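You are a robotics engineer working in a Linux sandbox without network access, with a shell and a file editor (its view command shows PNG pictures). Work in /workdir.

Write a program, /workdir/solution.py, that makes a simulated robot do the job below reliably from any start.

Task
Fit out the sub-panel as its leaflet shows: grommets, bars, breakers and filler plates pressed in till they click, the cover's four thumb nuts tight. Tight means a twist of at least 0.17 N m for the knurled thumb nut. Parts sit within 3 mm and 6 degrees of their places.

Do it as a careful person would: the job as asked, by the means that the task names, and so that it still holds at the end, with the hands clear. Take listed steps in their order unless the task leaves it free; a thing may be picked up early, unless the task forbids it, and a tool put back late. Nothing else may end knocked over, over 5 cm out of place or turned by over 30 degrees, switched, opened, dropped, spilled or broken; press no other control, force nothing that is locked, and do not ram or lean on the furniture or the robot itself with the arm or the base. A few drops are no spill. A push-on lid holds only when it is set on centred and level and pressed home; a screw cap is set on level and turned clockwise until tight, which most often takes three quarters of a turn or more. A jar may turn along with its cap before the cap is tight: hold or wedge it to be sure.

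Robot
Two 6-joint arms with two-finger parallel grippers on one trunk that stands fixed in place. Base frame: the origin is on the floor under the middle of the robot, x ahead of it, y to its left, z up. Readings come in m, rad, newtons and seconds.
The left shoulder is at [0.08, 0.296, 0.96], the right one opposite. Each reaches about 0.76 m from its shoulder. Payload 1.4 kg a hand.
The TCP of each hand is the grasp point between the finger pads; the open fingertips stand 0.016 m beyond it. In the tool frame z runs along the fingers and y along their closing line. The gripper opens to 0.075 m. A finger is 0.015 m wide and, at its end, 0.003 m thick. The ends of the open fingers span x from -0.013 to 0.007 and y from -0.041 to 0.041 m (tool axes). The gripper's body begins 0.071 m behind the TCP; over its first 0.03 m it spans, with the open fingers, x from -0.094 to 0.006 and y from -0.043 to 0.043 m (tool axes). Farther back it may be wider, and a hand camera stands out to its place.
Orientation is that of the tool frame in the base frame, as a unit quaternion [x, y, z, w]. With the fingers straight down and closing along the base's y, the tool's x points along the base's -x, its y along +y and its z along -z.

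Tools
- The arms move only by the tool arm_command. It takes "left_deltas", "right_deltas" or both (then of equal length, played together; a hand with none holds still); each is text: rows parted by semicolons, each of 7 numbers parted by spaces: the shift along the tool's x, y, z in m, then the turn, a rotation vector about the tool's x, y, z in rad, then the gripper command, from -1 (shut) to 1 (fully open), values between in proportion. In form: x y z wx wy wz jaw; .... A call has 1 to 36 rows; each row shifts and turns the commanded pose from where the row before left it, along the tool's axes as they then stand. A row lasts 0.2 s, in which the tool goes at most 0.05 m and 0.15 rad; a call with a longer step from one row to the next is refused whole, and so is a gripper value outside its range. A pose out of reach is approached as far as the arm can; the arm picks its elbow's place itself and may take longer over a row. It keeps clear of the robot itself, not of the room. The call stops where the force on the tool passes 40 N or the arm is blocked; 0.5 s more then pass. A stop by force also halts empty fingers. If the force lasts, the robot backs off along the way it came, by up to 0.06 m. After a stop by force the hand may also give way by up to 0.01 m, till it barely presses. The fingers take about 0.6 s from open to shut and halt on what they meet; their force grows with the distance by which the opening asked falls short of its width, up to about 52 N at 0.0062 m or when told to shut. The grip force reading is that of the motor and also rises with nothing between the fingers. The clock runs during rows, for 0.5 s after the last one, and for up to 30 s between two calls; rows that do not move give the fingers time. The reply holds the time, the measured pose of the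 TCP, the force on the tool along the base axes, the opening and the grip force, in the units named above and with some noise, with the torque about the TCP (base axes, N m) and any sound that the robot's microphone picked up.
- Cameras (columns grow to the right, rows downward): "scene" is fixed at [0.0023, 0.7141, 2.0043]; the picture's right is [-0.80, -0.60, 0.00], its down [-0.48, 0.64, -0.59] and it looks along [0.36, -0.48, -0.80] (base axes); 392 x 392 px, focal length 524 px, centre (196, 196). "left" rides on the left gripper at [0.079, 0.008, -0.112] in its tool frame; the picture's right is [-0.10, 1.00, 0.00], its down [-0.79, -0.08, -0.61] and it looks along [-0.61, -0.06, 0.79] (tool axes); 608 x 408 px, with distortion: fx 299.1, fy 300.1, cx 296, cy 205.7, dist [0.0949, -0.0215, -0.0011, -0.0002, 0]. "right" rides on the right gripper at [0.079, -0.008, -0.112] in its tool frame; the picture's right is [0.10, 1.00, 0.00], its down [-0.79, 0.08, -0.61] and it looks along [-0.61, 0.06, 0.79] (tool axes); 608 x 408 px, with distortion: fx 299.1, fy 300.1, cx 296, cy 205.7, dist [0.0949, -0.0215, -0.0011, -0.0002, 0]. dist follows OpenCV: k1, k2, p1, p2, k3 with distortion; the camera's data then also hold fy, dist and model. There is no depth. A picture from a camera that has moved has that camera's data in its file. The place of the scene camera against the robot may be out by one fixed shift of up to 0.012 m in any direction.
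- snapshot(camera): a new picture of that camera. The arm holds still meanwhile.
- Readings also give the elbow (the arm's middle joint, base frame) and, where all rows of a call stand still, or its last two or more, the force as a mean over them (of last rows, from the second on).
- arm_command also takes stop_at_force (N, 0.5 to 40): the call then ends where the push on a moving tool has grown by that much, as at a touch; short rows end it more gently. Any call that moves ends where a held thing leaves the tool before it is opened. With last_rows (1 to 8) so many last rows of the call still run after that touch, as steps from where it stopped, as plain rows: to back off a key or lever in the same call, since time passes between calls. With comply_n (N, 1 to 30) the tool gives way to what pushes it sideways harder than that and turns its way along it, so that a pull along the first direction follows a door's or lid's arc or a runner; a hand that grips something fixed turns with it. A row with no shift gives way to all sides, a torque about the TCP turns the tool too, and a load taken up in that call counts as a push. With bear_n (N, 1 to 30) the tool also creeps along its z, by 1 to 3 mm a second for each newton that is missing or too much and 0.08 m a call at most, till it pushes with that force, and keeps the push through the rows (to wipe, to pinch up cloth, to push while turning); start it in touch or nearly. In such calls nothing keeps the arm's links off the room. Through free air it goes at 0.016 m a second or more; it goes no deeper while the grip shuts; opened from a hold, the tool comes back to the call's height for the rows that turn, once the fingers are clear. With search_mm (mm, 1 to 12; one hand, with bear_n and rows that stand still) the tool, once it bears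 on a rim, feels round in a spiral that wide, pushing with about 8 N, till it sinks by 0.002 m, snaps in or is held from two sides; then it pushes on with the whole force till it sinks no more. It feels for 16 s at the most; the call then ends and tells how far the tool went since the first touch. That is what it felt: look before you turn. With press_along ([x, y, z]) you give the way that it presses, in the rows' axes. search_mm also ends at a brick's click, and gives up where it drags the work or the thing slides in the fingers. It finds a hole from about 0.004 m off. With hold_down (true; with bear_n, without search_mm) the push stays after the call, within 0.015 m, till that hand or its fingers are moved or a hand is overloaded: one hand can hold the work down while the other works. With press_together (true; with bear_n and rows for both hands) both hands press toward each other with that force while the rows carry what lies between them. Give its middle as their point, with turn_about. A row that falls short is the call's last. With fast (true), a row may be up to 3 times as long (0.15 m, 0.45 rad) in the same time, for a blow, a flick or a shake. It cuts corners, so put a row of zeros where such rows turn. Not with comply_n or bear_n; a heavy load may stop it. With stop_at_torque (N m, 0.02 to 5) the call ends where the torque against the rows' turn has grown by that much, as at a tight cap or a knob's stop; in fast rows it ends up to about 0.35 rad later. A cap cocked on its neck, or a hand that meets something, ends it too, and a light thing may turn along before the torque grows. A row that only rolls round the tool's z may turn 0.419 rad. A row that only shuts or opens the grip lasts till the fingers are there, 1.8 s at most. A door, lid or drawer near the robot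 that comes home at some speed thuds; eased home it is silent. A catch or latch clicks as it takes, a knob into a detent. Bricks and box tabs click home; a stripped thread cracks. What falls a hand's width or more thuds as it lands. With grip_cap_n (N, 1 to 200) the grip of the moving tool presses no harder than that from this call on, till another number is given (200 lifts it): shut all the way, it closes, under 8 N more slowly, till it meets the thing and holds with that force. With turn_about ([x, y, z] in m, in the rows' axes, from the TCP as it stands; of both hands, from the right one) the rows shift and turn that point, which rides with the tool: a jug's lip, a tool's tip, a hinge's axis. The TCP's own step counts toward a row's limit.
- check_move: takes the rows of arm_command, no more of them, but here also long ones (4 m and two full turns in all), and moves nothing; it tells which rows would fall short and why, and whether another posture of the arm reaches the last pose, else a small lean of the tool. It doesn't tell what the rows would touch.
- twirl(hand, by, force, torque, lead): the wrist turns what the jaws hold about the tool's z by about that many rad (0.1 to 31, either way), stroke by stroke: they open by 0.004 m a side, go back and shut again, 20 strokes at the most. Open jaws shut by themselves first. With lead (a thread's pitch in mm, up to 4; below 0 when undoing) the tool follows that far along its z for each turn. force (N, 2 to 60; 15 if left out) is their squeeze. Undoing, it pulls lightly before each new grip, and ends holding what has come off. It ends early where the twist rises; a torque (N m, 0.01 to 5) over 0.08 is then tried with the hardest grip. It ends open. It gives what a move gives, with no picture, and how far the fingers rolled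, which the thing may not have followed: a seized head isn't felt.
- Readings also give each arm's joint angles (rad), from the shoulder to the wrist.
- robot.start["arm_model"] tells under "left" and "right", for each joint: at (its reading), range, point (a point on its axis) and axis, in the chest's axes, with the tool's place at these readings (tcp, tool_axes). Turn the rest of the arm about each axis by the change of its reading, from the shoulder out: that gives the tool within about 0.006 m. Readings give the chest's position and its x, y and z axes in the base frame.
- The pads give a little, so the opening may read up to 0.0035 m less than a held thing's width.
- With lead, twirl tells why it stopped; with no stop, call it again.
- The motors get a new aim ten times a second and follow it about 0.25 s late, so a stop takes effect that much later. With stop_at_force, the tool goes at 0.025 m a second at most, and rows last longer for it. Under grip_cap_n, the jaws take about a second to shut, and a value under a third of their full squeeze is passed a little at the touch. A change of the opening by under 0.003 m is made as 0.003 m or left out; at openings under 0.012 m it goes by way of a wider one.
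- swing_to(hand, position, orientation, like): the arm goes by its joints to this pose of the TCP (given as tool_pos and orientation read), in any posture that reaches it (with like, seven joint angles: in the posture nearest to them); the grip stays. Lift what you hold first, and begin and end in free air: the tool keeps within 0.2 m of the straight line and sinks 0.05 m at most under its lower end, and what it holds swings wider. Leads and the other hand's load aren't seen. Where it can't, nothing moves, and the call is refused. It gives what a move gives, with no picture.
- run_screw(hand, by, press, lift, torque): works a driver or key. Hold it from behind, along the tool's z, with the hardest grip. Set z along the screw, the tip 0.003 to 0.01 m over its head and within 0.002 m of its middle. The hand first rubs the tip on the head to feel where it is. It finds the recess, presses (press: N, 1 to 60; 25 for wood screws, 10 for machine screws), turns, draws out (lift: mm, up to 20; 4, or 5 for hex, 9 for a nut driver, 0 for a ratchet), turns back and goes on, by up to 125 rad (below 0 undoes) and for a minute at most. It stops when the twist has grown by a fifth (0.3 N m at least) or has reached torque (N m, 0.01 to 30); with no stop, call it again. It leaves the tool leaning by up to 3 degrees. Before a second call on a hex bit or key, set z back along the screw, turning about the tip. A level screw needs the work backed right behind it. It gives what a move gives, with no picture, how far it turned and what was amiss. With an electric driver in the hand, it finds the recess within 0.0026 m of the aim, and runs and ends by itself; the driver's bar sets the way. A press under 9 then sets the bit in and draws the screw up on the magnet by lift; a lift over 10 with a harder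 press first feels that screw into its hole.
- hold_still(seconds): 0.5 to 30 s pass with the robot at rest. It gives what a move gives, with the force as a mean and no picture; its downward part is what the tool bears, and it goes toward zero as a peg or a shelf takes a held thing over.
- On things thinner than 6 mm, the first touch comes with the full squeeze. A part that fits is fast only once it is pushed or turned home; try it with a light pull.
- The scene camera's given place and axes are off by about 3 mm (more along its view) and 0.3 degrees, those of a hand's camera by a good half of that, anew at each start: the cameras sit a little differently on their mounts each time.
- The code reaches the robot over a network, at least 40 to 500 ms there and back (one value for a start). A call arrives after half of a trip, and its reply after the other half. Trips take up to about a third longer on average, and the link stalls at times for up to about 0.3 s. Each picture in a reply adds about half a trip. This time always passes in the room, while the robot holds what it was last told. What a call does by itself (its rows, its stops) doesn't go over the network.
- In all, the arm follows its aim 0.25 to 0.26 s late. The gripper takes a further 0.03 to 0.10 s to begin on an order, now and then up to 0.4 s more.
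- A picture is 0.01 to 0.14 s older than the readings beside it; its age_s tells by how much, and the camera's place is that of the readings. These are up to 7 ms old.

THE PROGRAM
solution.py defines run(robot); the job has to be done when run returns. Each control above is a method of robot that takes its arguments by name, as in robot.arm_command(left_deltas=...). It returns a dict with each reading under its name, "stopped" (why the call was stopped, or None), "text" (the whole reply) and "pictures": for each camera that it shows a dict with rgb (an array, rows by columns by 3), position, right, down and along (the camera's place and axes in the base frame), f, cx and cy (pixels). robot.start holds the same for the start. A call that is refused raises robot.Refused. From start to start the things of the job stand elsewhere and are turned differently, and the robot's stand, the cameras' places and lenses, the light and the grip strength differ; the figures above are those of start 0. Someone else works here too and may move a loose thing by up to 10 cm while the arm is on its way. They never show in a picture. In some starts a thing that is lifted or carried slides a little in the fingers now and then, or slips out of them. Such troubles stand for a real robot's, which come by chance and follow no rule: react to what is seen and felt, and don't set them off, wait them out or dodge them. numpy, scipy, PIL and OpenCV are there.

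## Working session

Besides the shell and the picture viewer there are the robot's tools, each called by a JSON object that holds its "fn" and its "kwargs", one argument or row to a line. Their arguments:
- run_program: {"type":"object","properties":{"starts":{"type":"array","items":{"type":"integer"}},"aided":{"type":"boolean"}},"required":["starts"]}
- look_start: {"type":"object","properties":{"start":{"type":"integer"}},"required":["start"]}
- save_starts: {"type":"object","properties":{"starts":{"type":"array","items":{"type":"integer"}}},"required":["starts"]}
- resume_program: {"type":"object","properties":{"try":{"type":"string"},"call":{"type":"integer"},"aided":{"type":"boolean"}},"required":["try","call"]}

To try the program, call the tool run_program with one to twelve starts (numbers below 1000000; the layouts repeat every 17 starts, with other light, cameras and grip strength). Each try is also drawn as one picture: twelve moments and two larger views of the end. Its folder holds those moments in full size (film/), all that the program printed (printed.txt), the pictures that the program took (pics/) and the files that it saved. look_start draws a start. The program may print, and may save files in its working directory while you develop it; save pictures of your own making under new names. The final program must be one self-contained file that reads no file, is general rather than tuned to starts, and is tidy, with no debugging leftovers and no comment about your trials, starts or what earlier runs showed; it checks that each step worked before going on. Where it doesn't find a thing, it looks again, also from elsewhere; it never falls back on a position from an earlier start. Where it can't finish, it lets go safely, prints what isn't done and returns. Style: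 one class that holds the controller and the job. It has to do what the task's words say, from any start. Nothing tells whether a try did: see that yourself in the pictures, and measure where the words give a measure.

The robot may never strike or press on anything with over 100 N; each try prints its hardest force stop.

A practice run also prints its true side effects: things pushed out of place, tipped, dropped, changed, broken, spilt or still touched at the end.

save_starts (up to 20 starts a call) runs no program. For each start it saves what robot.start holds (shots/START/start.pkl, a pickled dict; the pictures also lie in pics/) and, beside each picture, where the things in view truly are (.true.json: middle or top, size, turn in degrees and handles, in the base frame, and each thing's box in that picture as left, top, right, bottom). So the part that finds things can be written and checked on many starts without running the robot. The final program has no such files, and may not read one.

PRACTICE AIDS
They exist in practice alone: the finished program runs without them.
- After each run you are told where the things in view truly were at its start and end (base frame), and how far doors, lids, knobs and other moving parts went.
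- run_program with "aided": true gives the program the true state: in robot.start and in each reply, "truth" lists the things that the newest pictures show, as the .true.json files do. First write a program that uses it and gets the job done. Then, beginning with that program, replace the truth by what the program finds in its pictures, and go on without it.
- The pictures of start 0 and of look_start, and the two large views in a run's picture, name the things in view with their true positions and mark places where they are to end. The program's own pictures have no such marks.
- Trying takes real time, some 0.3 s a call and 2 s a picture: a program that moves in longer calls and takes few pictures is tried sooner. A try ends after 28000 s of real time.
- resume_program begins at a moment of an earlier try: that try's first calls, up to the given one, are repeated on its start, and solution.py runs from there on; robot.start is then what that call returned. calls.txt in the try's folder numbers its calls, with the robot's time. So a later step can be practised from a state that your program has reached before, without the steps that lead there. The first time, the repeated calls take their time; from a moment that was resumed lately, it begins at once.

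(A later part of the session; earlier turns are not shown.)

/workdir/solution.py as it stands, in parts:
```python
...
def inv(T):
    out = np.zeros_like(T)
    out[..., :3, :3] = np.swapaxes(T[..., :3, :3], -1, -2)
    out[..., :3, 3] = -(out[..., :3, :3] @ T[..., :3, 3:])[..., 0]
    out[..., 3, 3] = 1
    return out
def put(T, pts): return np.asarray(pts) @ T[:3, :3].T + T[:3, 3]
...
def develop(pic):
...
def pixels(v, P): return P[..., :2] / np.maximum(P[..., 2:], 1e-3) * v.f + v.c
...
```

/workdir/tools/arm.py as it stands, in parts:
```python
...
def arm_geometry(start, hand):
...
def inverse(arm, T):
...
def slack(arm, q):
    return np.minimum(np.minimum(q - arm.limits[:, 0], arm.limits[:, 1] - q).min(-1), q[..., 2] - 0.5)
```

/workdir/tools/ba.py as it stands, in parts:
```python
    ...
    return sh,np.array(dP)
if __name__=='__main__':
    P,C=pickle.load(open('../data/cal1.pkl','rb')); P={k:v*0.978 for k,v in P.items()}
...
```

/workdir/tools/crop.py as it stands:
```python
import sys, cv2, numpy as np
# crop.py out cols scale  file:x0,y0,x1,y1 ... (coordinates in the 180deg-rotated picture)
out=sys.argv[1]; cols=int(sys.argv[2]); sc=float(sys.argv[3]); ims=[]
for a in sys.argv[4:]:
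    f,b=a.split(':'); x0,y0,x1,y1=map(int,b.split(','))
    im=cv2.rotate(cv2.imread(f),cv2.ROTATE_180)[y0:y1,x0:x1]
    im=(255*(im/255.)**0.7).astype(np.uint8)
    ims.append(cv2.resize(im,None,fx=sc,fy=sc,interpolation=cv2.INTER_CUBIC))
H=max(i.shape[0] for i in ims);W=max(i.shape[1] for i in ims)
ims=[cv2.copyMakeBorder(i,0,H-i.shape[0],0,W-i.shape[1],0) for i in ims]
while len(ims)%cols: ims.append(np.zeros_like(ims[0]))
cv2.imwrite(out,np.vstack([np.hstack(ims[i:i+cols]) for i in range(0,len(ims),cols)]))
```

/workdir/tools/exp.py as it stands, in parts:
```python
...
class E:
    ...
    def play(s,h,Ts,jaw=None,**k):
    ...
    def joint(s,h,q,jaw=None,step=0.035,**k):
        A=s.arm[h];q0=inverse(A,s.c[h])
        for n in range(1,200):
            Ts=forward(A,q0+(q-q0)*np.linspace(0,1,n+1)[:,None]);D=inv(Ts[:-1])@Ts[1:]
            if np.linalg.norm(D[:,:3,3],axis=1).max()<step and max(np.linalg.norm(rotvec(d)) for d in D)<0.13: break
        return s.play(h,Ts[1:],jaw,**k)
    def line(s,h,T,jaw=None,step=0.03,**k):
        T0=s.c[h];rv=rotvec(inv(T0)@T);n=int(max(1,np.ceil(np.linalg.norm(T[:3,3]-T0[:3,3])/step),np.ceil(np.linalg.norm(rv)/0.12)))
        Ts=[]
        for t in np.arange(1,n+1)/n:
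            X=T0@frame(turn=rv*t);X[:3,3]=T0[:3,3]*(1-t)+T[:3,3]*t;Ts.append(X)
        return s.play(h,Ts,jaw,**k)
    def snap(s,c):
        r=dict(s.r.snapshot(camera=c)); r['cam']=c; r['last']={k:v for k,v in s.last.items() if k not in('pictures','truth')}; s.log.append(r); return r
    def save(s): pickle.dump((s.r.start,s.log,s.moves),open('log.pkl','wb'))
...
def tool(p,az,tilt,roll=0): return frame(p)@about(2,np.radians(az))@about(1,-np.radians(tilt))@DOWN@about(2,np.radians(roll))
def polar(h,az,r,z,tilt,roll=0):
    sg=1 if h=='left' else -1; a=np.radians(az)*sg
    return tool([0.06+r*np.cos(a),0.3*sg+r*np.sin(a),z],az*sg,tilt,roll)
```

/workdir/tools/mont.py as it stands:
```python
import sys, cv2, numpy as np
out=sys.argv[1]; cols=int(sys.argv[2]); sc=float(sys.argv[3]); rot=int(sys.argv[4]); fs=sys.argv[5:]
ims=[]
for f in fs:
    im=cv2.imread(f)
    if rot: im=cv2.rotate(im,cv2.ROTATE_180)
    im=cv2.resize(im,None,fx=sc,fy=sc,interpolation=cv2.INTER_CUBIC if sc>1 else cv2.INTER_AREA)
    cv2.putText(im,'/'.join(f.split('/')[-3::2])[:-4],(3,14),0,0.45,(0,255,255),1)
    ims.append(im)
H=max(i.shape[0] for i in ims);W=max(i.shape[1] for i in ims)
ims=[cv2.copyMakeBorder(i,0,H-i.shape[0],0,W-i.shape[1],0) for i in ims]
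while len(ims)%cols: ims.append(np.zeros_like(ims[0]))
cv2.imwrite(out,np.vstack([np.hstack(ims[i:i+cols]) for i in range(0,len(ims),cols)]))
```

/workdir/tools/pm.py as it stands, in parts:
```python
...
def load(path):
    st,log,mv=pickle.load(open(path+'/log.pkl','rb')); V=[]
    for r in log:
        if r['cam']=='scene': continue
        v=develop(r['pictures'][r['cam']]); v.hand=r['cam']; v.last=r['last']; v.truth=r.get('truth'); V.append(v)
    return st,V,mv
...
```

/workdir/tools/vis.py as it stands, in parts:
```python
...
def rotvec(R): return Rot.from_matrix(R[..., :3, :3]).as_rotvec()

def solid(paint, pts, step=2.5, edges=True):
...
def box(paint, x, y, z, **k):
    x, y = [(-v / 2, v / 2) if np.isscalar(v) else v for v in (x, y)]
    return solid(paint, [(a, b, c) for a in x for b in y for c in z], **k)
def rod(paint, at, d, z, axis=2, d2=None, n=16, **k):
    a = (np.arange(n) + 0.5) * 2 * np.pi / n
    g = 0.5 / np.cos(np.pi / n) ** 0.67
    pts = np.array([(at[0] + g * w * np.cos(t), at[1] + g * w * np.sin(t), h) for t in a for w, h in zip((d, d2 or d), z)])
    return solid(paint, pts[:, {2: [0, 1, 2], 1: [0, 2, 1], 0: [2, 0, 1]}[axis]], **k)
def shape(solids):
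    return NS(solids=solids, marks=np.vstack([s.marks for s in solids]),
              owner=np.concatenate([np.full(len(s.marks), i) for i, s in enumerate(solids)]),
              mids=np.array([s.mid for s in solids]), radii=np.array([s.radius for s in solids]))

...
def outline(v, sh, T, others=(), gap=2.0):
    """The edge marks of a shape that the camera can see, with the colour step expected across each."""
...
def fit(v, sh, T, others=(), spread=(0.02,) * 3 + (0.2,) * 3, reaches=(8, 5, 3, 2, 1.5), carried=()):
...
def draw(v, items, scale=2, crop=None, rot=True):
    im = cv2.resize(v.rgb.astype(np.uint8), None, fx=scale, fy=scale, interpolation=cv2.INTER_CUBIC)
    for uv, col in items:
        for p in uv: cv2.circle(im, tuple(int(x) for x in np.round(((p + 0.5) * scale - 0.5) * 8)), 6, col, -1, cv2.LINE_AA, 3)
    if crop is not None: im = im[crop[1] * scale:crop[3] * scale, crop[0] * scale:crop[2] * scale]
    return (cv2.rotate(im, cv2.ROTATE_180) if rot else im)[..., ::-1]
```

View /tmp/m.png

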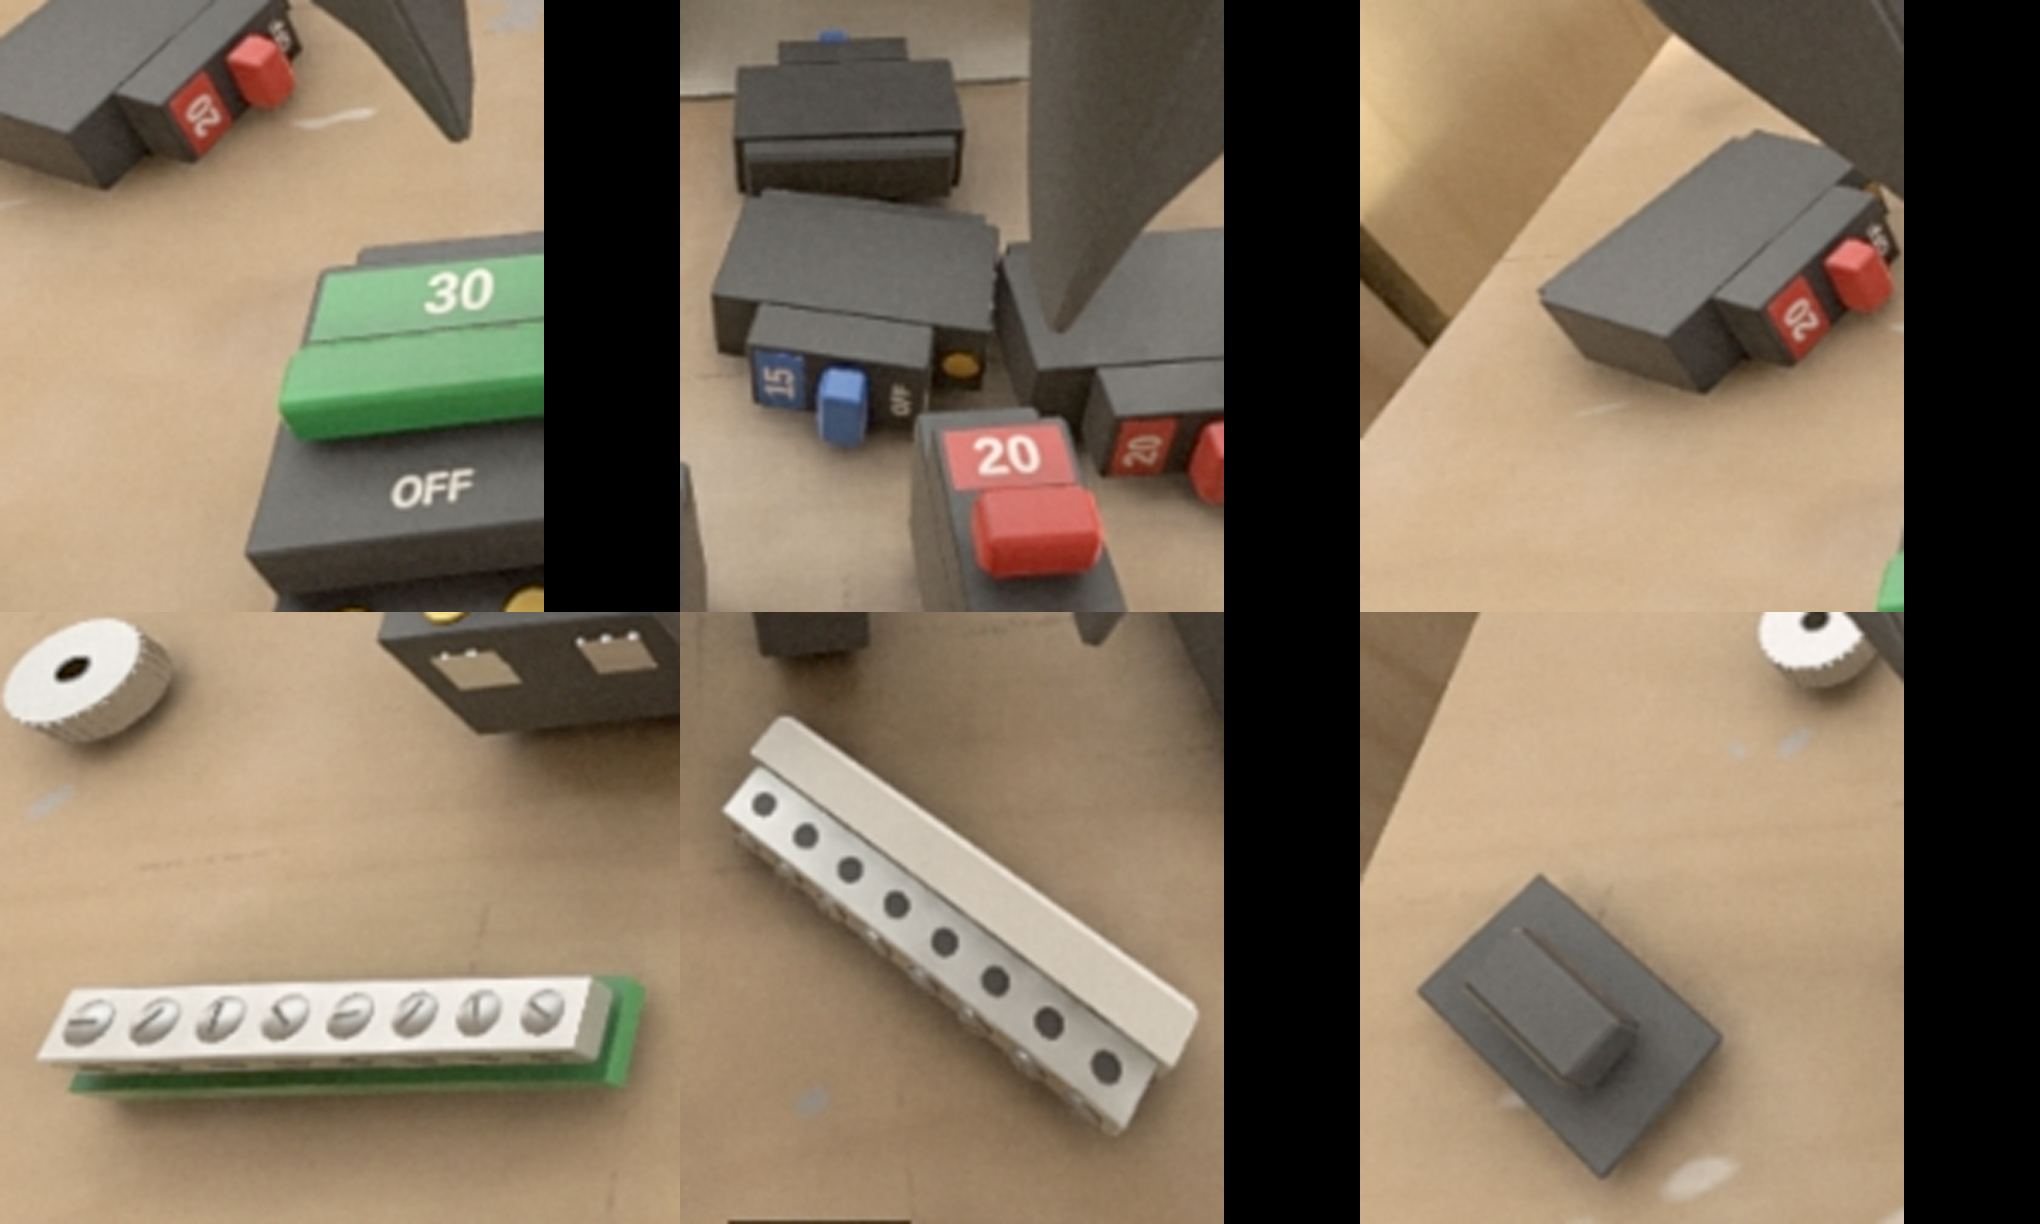

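```bash
cd /workdir/tools && python - <<'EOF'
from pm import *
st,V,_=load('../data/s0')
print(len(V))
seen={}
for v in V:
    for t in v.truth:
        k=(t['name'],tuple(np.round(t.get('middle',t.get('top')),2)))
        if k not in seen: seen[k]=1; print({a:b for a,b in t.items() if a not in('box','boxes')})
EOF
```

```text
12Traceback (most recent call last):
  File "<stdin>", line 7, in <module>
    return _wrapfunc(a, 'round', decimals=decimals, out=out)
    return _wrapit(obj, method, *args, **kwds)
    result = getattr(arr, method)(*args, **kwds)
TypeError: unsupported operand type(s) for *: 'NoneType' and 'float'
```

```bash
cd /workdir/tools && python - <<'EOF'
from pm import *
st,V,_=load('../data/s0')
for t in V[5].truth: print({a:b for a,b in t.items() if a not in('box','boxes')})
EOF
```

```text
{'name': 'panel cover', 'centre': [0.537, -0.443, 0.751], 'size': [0.33, 0.21, 0.022], 'yaw': -25.0, 'tilt': 0, 'foot_top_z': [0.74, 0.762]}
{'name': 'cable grommet', 'centre': [0.719, 0.04, 0.75], 'size': [0.027, 0.027, 0.021], 'yaw': -68.0, 'tilt': 0, 'foot_top_z': [0.74, 0.761]}
{'name': 'cable grommet', 'centre': [0.372, 0.213, 0.75], 'size': [0.027, 0.027, 0.021], 'yaw': 136.0, 'tilt': 0, 'foot_top_z': [0.74, 0.761]}
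{'name': 'cable grommet', 'centre': [0.385, -0.12, 0.75], 'size': [0.027, 0.027, 0.021], 'yaw': 62.0, 'tilt': 0, 'foot_top_z': [0.74, 0.761]}
{'name': 'neutral bar', 'centre': [0.448, 0.191, 0.748], 'size': [0.09, 0.016, 0.023], 'yaw': -132.0, 'tilt': 90, 'foot_top_z': [0.74, 0.756]}
{'name': 'ground bar', 'centre': [0.44, 0.324, 0.751], 'size': [0.09, 0.016, 0.023], 'yaw': -96.0, 'tilt': 0, 'foot_top_z': [0.74, 0.763]}
{'name': 'twenty amp breaker', 'centre': [0.617, 0.151, 0.752], 'size': [0.025, 0.074, 0.075], 'yaw': 1.0, 'tilt': 90, 'foot_top_z': [0.74, 0.765]}
{'name': 'fifteen amp breaker', 'centre': [0.733, 0.221, 0.752], 'size': [0.025, 0.074, 0.075], 'yaw': 177.0, 'tilt': 90, 'foot_top_z': [0.74, 0.765]}
{'name': 'fifteen amp breaker', 'centre': [0.639, 0.229, 0.752], 'size': [0.025, 0.074, 0.075], 'yaw': -16.0, 'tilt': 90, 'foot_top_z': [0.74, 0.765]}
{'name': 'twenty amp breaker', 'centre': [0.664, 0.404, 0.752], 'size': [0.025, 0.074, 0.075], 'yaw': 66.0, 'tilt': 90, 'foot_top_z': [0.74, 0.765]}
{'name': 'fifteen amp breaker', 'centre': [0.499, 0.117, 0.777], 'size': [0.025, 0.074, 0.075], 'yaw': -83.0, 'tilt': 0, 'foot_top_z': [0.74, 0.815]}
{'name': 'twenty amp breaker', 'centre': [0.54, 0.21, 0.777], 'size': [0.025, 0.074, 0.075], 'yaw': -90.0, 'tilt': 0, 'foot_top_z': [0.74, 0.815]}
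{'name': 'thirty amp breaker', 'centre': [0.532, 0.294, 0.777], 'size': [0.051, 0.074, 0.075], 'yaw': -89.0, 'tilt': 0, 'foot_top_z': [0.74, 0.815]}
{'name': 'knurled thumb nut', 'centre': [0.429, -0.179, 0.747], 'size': [0.024, 0.024, 0.015], 'yaw': 51.0, 'tilt': 0, 'foot_top_z': [0.74, 0.755]}
{'name': 'knurled thumb nut', 'centre': [0.518, 0.402, 0.747], 'size': [0.024, 0.024, 0.015], 'yaw': 35.0, 'tilt': 0, 'foot_top_z': [0.74, 0.755]}
{'name': 'filler plate', 'centre': [0.441, 0.436, 0.749], 'size': [0.025, 0.054, 0.019], 'yaw': -37.0, 'tilt': 0, 'foot_top_z': [0.74, 0.759]}
```

```bash
cd /workdir && cat tools/vis.py tools/arm.py tools/exp.py > solution.py && cat >> solution.py <<'EOF'
def run(robot):
    x=E(robot)
    x.line('right',polar('right',0,0.25,1.05,20),-1)
    x.joint('right',inverse(x.arm['right'],tool([0.36,-0.03,1.13],65,85)))
    for roll in(-110,-90,-65,-45,-20,0,25,45,70,90,110):
        x.joint('left',inverse(x.arm['left'],tool([0.36,0.13,0.99],-29.5,0,roll))); x.snap('right'); x.snap('left')
    x.joint('left',inverse(x.arm['left'],tool([0.36,0.13,0.99],-29.5,0,0)))
    for j in(1,0.5,0,-0.5,-1):
        x.play('left',[x.c['left']]*3,j); x.snap('left'); x.snap('right')
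    x.joint('left',inverse(x.arm['left'],tool([0.36,0.13,0.92],-29.5,0,0)));x.snap('right');x.snap('scene')
    x.joint('left',inverse(x.arm['left'],tool([0.36,0.13,0.92],-29.5,0,90)));x.snap('right');x.snap('scene')
    x.save()
EOF
cd tools; python - <<'EOF'
from pm import *
exec(open('exp.py').read())
st=pickle.load(open('../shots/0/start.pkl','rb'))
A=arm_geometry(st,'right'); q=inverse(A,tool([0.36,-0.03,1.13],65,85)); print(q,slack(A,q))
A=arm_geometry(st,'left'); q=inverse(A,tool([0.36,0.13,0.99],-29.5,0,110)); print(q,slack(A,q))
EOF
```

```text
[ 0.48952827 -0.3201708   2.18760798 -0.18759638 -0.6420763  -0.06546869] 0.8667220164360279
[-0.64034345  0.23139405  1.52675557  1.38344304 -0.          1.79439086] 0.15244696080612496
```

{"fn": "run_program", "kwargs": {
  "starts": [0]
}}

```text
start 0: the program ran to its end; ended at 55 s after 57 calls; force stops 0; side effects: none; picture: runs/008_start0/film.png
truly, at the start (base frame, m): panel cover middle [0.537, -0.443, 0.751], turned -25.0 degrees; cable grommet middle [0.719, 0.04, 0.75], turned -68.0 degrees; cable grommet middle [0.372, 0.213, 0.75], turned 136.0 degrees; cable grommet middle [0.385, -0.12, 0.75], turned 62.0 degrees; neutral bar middle [0.448, 0.191, 0.748], turned -132.0 degrees; ground bar middle [0.44, 0.324, 0.751], turned -96.0 degrees; twenty amp breaker middle [0.617, 0.151, 0.752], turned 1.0 degrees; fifteen amp breaker middle [0.733, 0.221, 0.752], turned 177.0 degrees; fifteen amp breaker middle [0.639, 0.229, 0.752], turned -16.0 degrees; twenty amp breaker middle [0.664, 0.404, 0.752], turned 66.0 degrees; fifteen amp breaker middle [0.499, 0.117, 0.777], turned -83.0 degrees; twenty amp breaker middle [0.54, 0.21, 0.777], turned -90.0 degrees; thirty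 amp breaker middle [0.532, 0.294, 0.777], turned -89.0 degrees; knurled thumb nut middle [0.429, -0.179, 0.747], turned 51.0 degrees; knurled thumb nut middle [0.413, 0.03, 0.747], turned -26.0 degrees; knurled thumb nut middle [0.432, -0.018, 0.747], turned 163.0 degrees
truly, at the end (base frame, m): panel cover middle [0.537, -0.443, 0.751], turned -25.0 degrees; cable grommet middle [0.719, 0.04, 0.75], turned -68.0 degrees; cable grommet middle [0.372, 0.213, 0.75], turned 136.0 degrees; cable grommet middle [0.385, -0.12, 0.75], turned 62.0 degrees; neutral bar middle [0.448, 0.191, 0.748], turned -132.0 degrees; ground bar middle [0.44, 0.324, 0.751], turned -96.0 degrees; twenty amp breaker middle [0.617, 0.151, 0.752], turned 1.0 degrees; fifteen amp breaker middle [0.733, 0.221, 0.752], turned 177.0 degrees; fifteen amp breaker middle [0.639, 0.229, 0.752], turned -16.0 degrees; twenty amp breaker middle [0.664, 0.404, 0.752], turned 66.0 degrees; fifteen amp breaker middle [0.499, 0.117, 0.777], turned -83.0 degrees; twenty amp breaker middle [0.54, 0.21, 0.777], turned -90.0 degrees; thirty amp breaker middle [0.532, 0.294, 0.777], turned -89.0 degrees; knurled thumb nut middle [0.429, -0.179, 0.747], turned 51.0 degrees; knurled thumb nut middle [0.413, 0.03, 0.747], turned -26.0 degrees; knurled thumb nut middle [0.432, -0.018, 0.747], turned 163.0 degrees
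```

```bash
cd /workdir && ls runs/008_start0/pics/*right.png | xargs -n1 basename | tr '\n' ' '; F=$(ls runs/008_start0/pics/*right.png); set -- $F; python tools/mont.py /tmp/m.png 3 1.0 1 $3 $5 $7 ${11} ${17} ${18}
```

```text
000_right.png 005_right.png 009_right.png 012_right.png 015_right.png 019_right.png 022_right.png 026_right.png 029_right.png 033_right.png 036_right.png 039_right.png 046_right.png 049_right.png 053_right.png 056_right.png 059_right.png 062_right.png 065_right.png 
```

View /tmp/m.png

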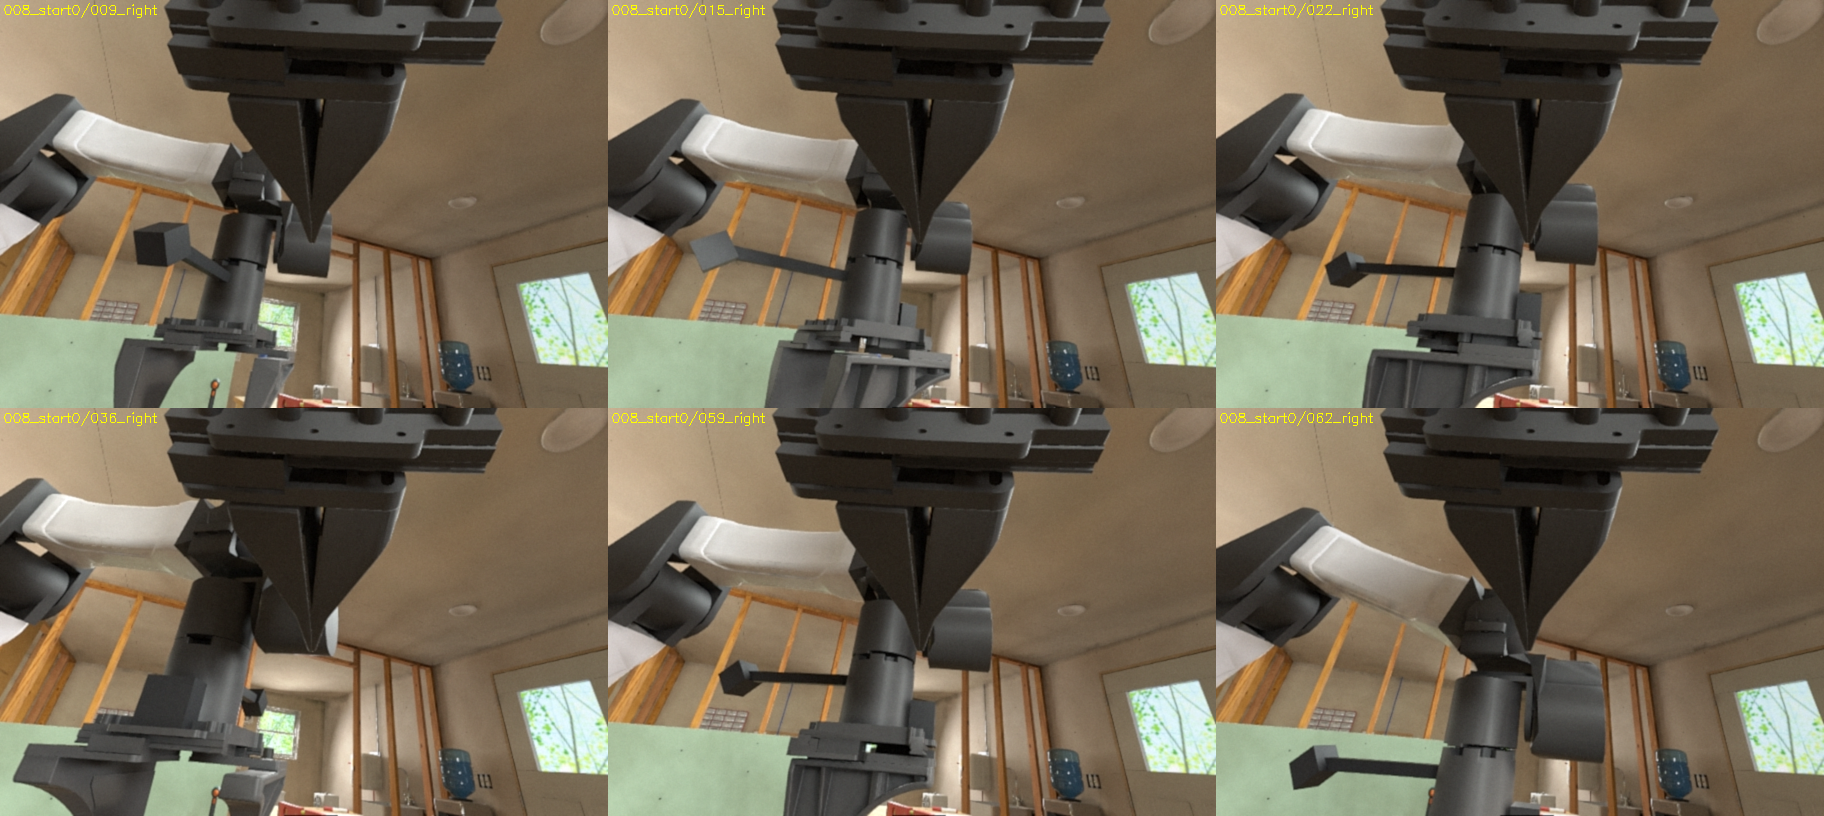

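```bash
cd /workdir && sed -i 's/tool(\[0.36,-0.03,1.13\],65,85)/tool([0.40,-0.02,1.0],90,60)/' solution.py && cd tools && python - <<'EOF'
from pm import *
exec(open('exp.py').read())
st=pickle.load(open('../shots/0/start.pkl','rb'))
A=arm_geometry(st,'right'); q=inverse(A,tool([0.40,-0.02,1.0],90,60)); print(q,slack(A,q))
EOF
cd ..; sed -i 's/tool(\[0.40,-0.02,1.0\],90,60)/tool([0.39,0.0,1.0],90,62)/; s/0.36,0.13,0.92/0.36,0.13,0.96/g' solution.py
```

```text
[ 0.43510844  0.23513632  1.71788575  0.55794419 -0.9032337  -0.82184637] 0.6326526232515026
```

{"fn": "run_program", "kwargs": {
  "starts": [0]
}}

```text
start 0: the program ran to its end; ended at 55 s after 57 calls; force stops 0; side effects: none; picture: runs/009_start0/film.png
truly, at the start (base frame, m): panel cover middle [0.537, -0.443, 0.751], turned -25.0 degrees; cable grommet middle [0.719, 0.04, 0.75], turned -68.0 degrees; cable grommet middle [0.372, 0.213, 0.75], turned 136.0 degrees; cable grommet middle [0.385, -0.12, 0.75], turned 62.0 degrees; neutral bar middle [0.448, 0.191, 0.748], turned -132.0 degrees; ground bar middle [0.44, 0.324, 0.751], turned -96.0 degrees; twenty amp breaker middle [0.617, 0.151, 0.752], turned 1.0 degrees; fifteen amp breaker middle [0.733, 0.221, 0.752], turned 177.0 degrees; fifteen amp breaker middle [0.639, 0.229, 0.752], turned -16.0 degrees; twenty amp breaker middle [0.664, 0.404, 0.752], turned 66.0 degrees; fifteen amp breaker middle [0.499, 0.117, 0.777], turned -83.0 degrees; twenty amp breaker middle [0.54, 0.21, 0.777], turned -90.0 degrees; thirty amp breaker middle [0.532, 0.294, 0.777], turned -89.0 degrees; knurled thumb nut middle [0.429, -0.179, 0.747], turned 51.0 degrees; knurled thumb nut middle [0.413, 0.03, 0.747], turned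 -26.0 degrees; knurled thumb nut middle [0.432, -0.018, 0.747], turned 163.0 degrees
truly, at the end (base frame, m): panel cover middle [0.537, -0.443, 0.751], turned -25.0 degrees; cable grommet middle [0.719, 0.04, 0.75], turned -68.0 degrees; cable grommet middle [0.372, 0.213, 0.75], turned 136.0 degrees; cable grommet middle [0.385, -0.12, 0.75], turned 62.0 degrees; neutral bar middle [0.448, 0.191, 0.748], turned -132.0 degrees; ground bar middle [0.44, 0.324, 0.751], turned -96.0 degrees; twenty amp breaker middle [0.617, 0.151, 0.752], turned 1.0 degrees; fifteen amp breaker middle [0.733, 0.221, 0.752], turned 177.0 degrees; fifteen amp breaker middle [0.639, 0.229, 0.752], turned -16.0 degrees; twenty amp breaker middle [0.664, 0.404, 0.752], turned 66.0 degrees; fifteen amp breaker middle [0.499, 0.117, 0.777], turned -83.0 degrees; twenty amp breaker middle [0.54, 0.21, 0.777], turned -90.0 degrees; thirty amp breaker middle [0.532, 0.294, 0.777], turned -89.0 degrees; knurled thumb nut middle [0.429, -0.179, 0.747], turned 51.0 degrees; knurled thumb nut middle [0.413, 0.03, 0.747], turned -26.0 degrees; knurled thumb nut middle [0.432, -0.018, 0.747], turned 163.0 degrees
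```

```bash
cd /workdir && F=$(ls runs/009_start0/pics/*right.png); set -- $F; python tools/mont.py /tmp/m.png 3 1.0 1 $3 $5 $7 ${11} ${17} ${18}
```

```text
(no output)
```

View /tmp/m.png

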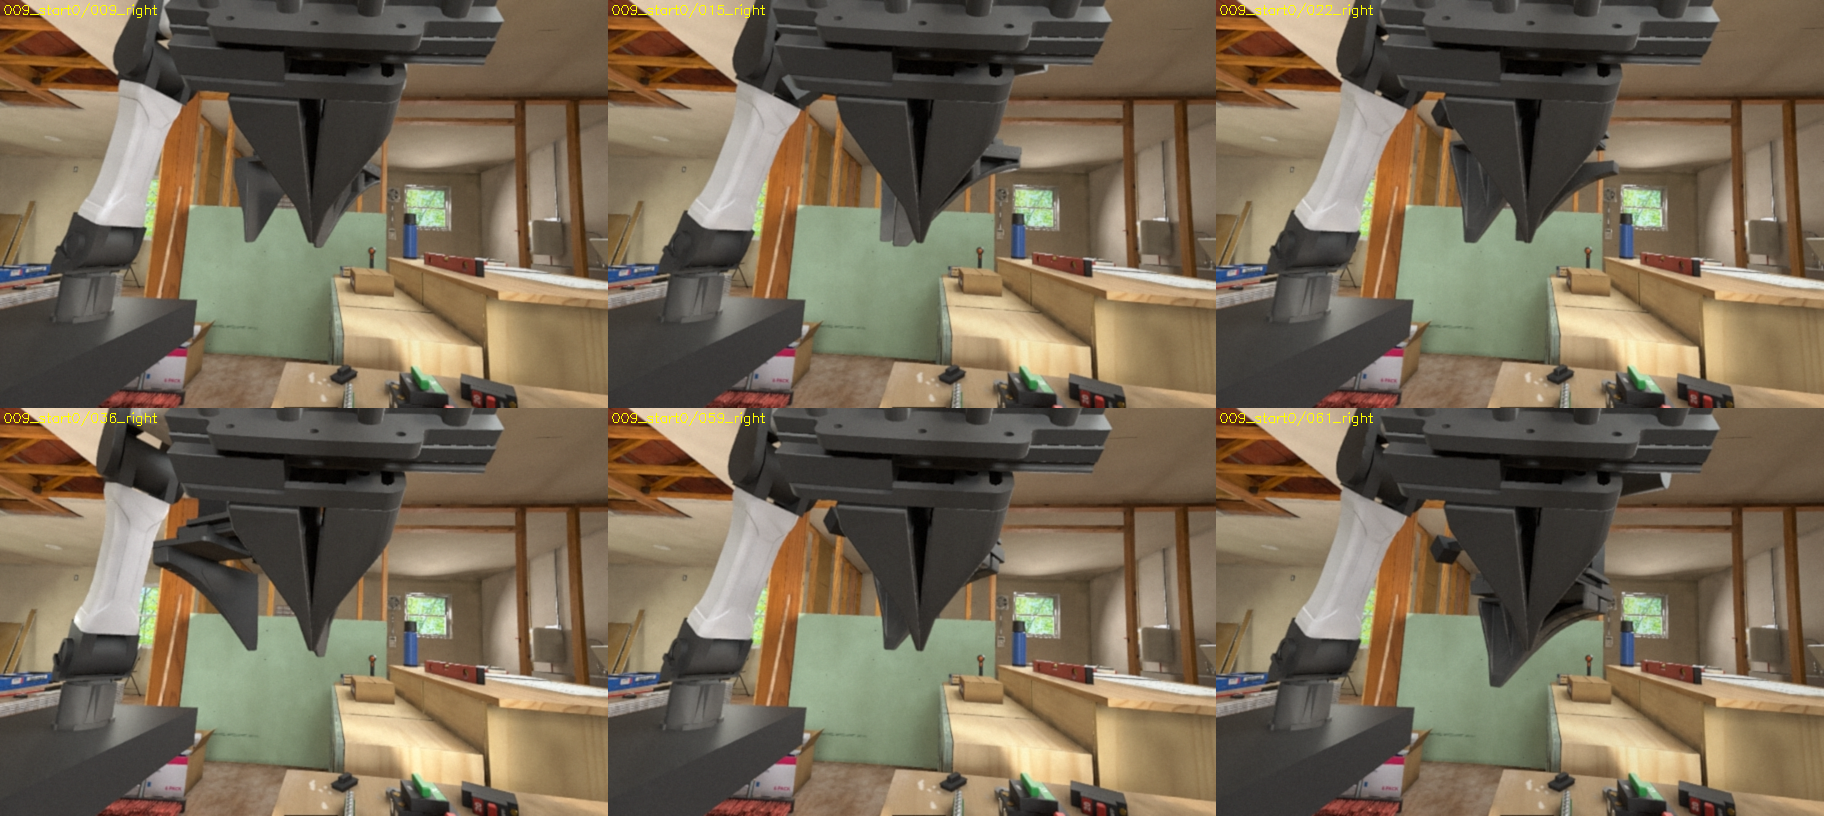

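```bash
cd /workdir && sed -i 's/0.36,0.13,0.99/0.36,0.13,0.89/g; s/0.36,0.13,0.96/0.36,0.10,0.89/g; s/tool(\[0.39,0.0,1.0\],90,62)/tool([0.38,0.01,1.035],90,62)/' solution.py && cd tools && python - <<'EOF'
from pm import *
exec(open('exp.py').read())
st=pickle.load(open('../shots/0/start.pkl','rb'))
v=develop(st['pictures']['right']); A=arm_geometry(st,'right')
T=np.eye(4);T[:3,:3]=Rot.from_quat(st['right_orientation']).as_matrix();T[:3,3]=st['right_tool_pos'];M=inv(T)@v.read
c=tool([0.38,0.01,1.035],90,62)@M
print(np.array(v.size)-pixels(v,put(inv(c),np.array([[.36,.13,.874],[.36,.13,.96],[.36,.10,.874]]))), slack(A,inverse(A,tool([0.38,0.01,1.035],90,62))))
EOF
```

```text
[[272.29740743 454.91780879]
 [284.37062304 330.54242604]
 [264.28338171 484.00998559]] 0.6639888054369587
```

```bash
cd /workdir && sed -i 's/0.36,0.13,0.89/0.36,0.14,0.905/g; s/0.36,0.10,0.89/0.36,0.11,0.93/g; s/tool(\[0.38,0.01,1.035\],90,62)/tool([0.38,0.01,1.02],90,58)/' solution.py
```

```text
(no output)
```

{"fn": "run_program", "kwargs": {
  "starts": [0]
}}

```text
start 0: the program ran to its end; ended at 54 s after 57 calls; force stops 0; side effects: none; picture: runs/010_start0/film.png
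truly, at the start (base frame, m): panel cover middle [0.537, -0.443, 0.751], turned -25.0 degrees; cable grommet middle [0.719, 0.04, 0.75], turned -68.0 degrees; cable grommet middle [0.372, 0.213, 0.75], turned 136.0 degrees; cable grommet middle [0.385, -0.12, 0.75], turned 62.0 degrees; neutral bar middle [0.448, 0.191, 0.748], turned -132.0 degrees; ground bar middle [0.44, 0.324, 0.751], turned -96.0 degrees; twenty amp breaker middle [0.617, 0.151, 0.752], turned 1.0 degrees; fifteen amp breaker middle [0.733, 0.221, 0.752], turned 177.0 degrees; fifteen amp breaker middle [0.639, 0.229, 0.752], turned -16.0 degrees; twenty amp breaker middle [0.664, 0.404, 0.752], turned 66.0 degrees; fifteen amp breaker middle [0.499, 0.117, 0.777], turned -83.0 degrees; twenty amp breaker middle [0.54, 0.21, 0.777], turned -90.0 degrees; thirty amp breaker middle [0.532, 0.294, 0.777], turned -89.0 degrees; knurled thumb nut middle [0.429, -0.179, 0.747], turned 51.0 degrees; knurled thumb nut middle [0.413, 0.03, 0.747], turned -26.0 degrees; knurled thumb nut middle [0.432, -0.018, 0.747], turned 163.0 degrees
truly, at the end (base frame, m): panel cover middle [0.537, -0.443, 0.751], turned -25.0 degrees; cable grommet middle [0.719, 0.04, 0.75], turned -68.0 degrees; cable grommet middle [0.372, 0.213, 0.75], turned 136.0 degrees; cable grommet middle [0.385, -0.12, 0.75], turned 62.0 degrees; neutral bar middle [0.448, 0.191, 0.748], turned -132.0 degrees; ground bar middle [0.44, 0.324, 0.751], turned -96.0 degrees; twenty amp breaker middle [0.617, 0.151, 0.752], turned 1.0 degrees; fifteen amp breaker middle [0.733, 0.221, 0.752], turned 177.0 degrees; fifteen amp breaker middle [0.639, 0.229, 0.752], turned -16.0 degrees; twenty amp breaker middle [0.664, 0.404, 0.752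], turned 66.0 degrees; fifteen amp breaker middle [0.499, 0.117, 0.777], turned -83.0 degrees; twenty amp breaker middle [0.54, 0.21, 0.777], turned -90.0 degrees; thirty amp breaker middle [0.532, 0.294, 0.777], turned -89.0 degrees; knurled thumb nut middle [0.429, -0.179, 0.747], turned 51.0 degrees; knurled thumb nut middle [0.413, 0.03, 0.747], turned -26.0 degrees; knurled thumb nut middle [0.432, -0.018, 0.747], turned 163.0 degrees
```

```bash
cd /workdir && F=$(ls runs/010_start0/pics/*right.png); set -- $F; B=170,178,430,408; python tools/crop.py /tmp/m.png 3 2.2 $3:$B $5:$B $7:$B ${11}:$B ${17}:$B ${19}:$B
```

```text
(no output)
```

View /tmp/m.png

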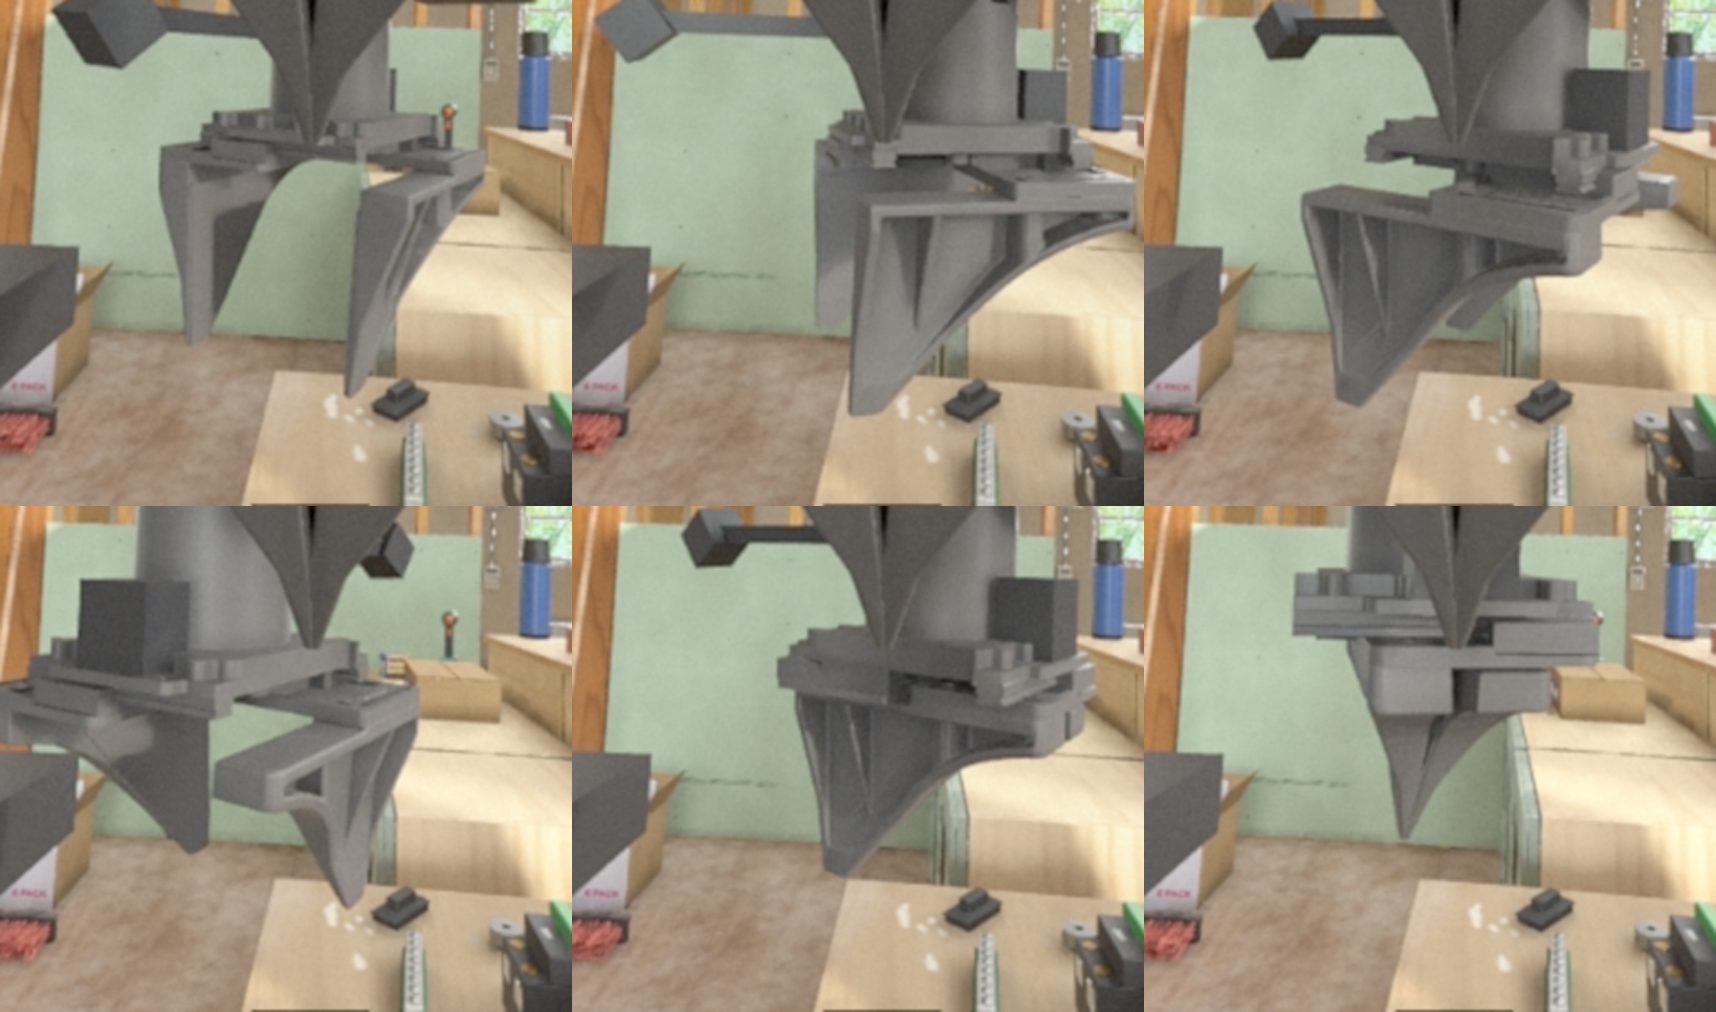

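```bash
cd /workdir/tools && cat > hm.py <<'EOF'
from ba import *
H0=dict(tx0=-4,tx1=6,tz=16,tt=3,fx=6,fz=-55,ft=20,kx=-45,kz=-28,kt=14,mx=-65,mz=-42,ex=-92,ez=-44,cz=-64,bx0=-80,bx1=2,by=44,bz0=-66,bz1=-80,md=57)
def hand_model(p,w):
    g=NS(**p); S=[]
    for s in(-1,1):
        def part(pts): return solid('hand',[(x,s*(w/2+y),z) for x,z,t in pts for y in(0,t)],step=3)
        S+=[part([(g.tx0,g.tz,g.tt),(g.tx1,g.tz,g.tt),(g.fx,g.fz,g.ft),(g.kx,g.fz,g.ft),(g.kx,g.kz,g.kt)]),
            part([(g.kx,g.fz,g.ft),(g.kx,g.kz,g.kt),(g.mx,g.mz,g.ft),(g.mx,g.fz,g.ft)]),
            box('hand',(g.ex,g.mx),sorted((s*w/2,s*(w/2+g.ft))),(g.cz,g.ez),step=3)]
    S+=[box('hand',(g.bx0,g.bx1),2*g.by,(g.bz1,g.bz0),step=3),rod('hand',(-44,0),g.md,(-165,g.bz1))]
    return shape(S)
def tcp(last,h):
    T=np.eye(4);T[:3,:3]=Rot.from_quat(last[h+'_orientation']).as_matrix();T[:3,3]=last[h+'_tool_pos'];return T
def allmarks(v,sh,T): return pixels(v,put(T,sh.marks[:,:3]))
if __name__=='__main__':
    st,V,_=load('../runs/010_start0'); R=[v for v in V if v.hand=='right']; L=[v for v in V if v.hand=='left']
    ims=[]
    for v in[R[1],R[3],R[5],R[9],R[15],R[17]]:
        sh=hand_model(H0,v.last['left_width']*1000); T=inv(v.read)@tcp(v.last,'left')
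        v.valid[160:]=False; v.valid[160:,:230]=True; v.valid[160:,370:]=True
        r=fit(v,sh,T,spread=(.01,)*3+(.03,)*3,reaches=(14,10,8,5,3)); print((r.T[:3,3]-T[:3,3]).round(4),rotvec(inv(T)@r.T).round(3),r.score)
        ims.append(draw(v,[(outline(v,sh,r.T).uv,(255,0,0))],2,(178,0,438,230)))
    cv2.imwrite('/tmp/m.png',np.vstack([np.hstack(ims[:3]),np.hstack(ims[3:])]))
EOF
python hm.py
```

```text
[-0.004   0.0008  0.0077] [-0.    -0.027 -0.105] 0.2023301076022765
[-0.0055 -0.0151  0.0236] [ 0.036 -0.034 -0.011] 0.20373268563484892
[-0.0111 -0.0033  0.0224] [-0.08  -0.05   0.065] 0.19541170743310496
[-0.0069  0.0035  0.0066] [-0.058  0.068 -0.033] 0.17494227613475524
[-0.0112 -0.0087  0.0097] [ 0.028 -0.093 -0.022] 0.16693620336579024
[-0.0047 -0.0048  0.0141] [ 0.037 -0.005  0.003] 0.16422022732395622
```

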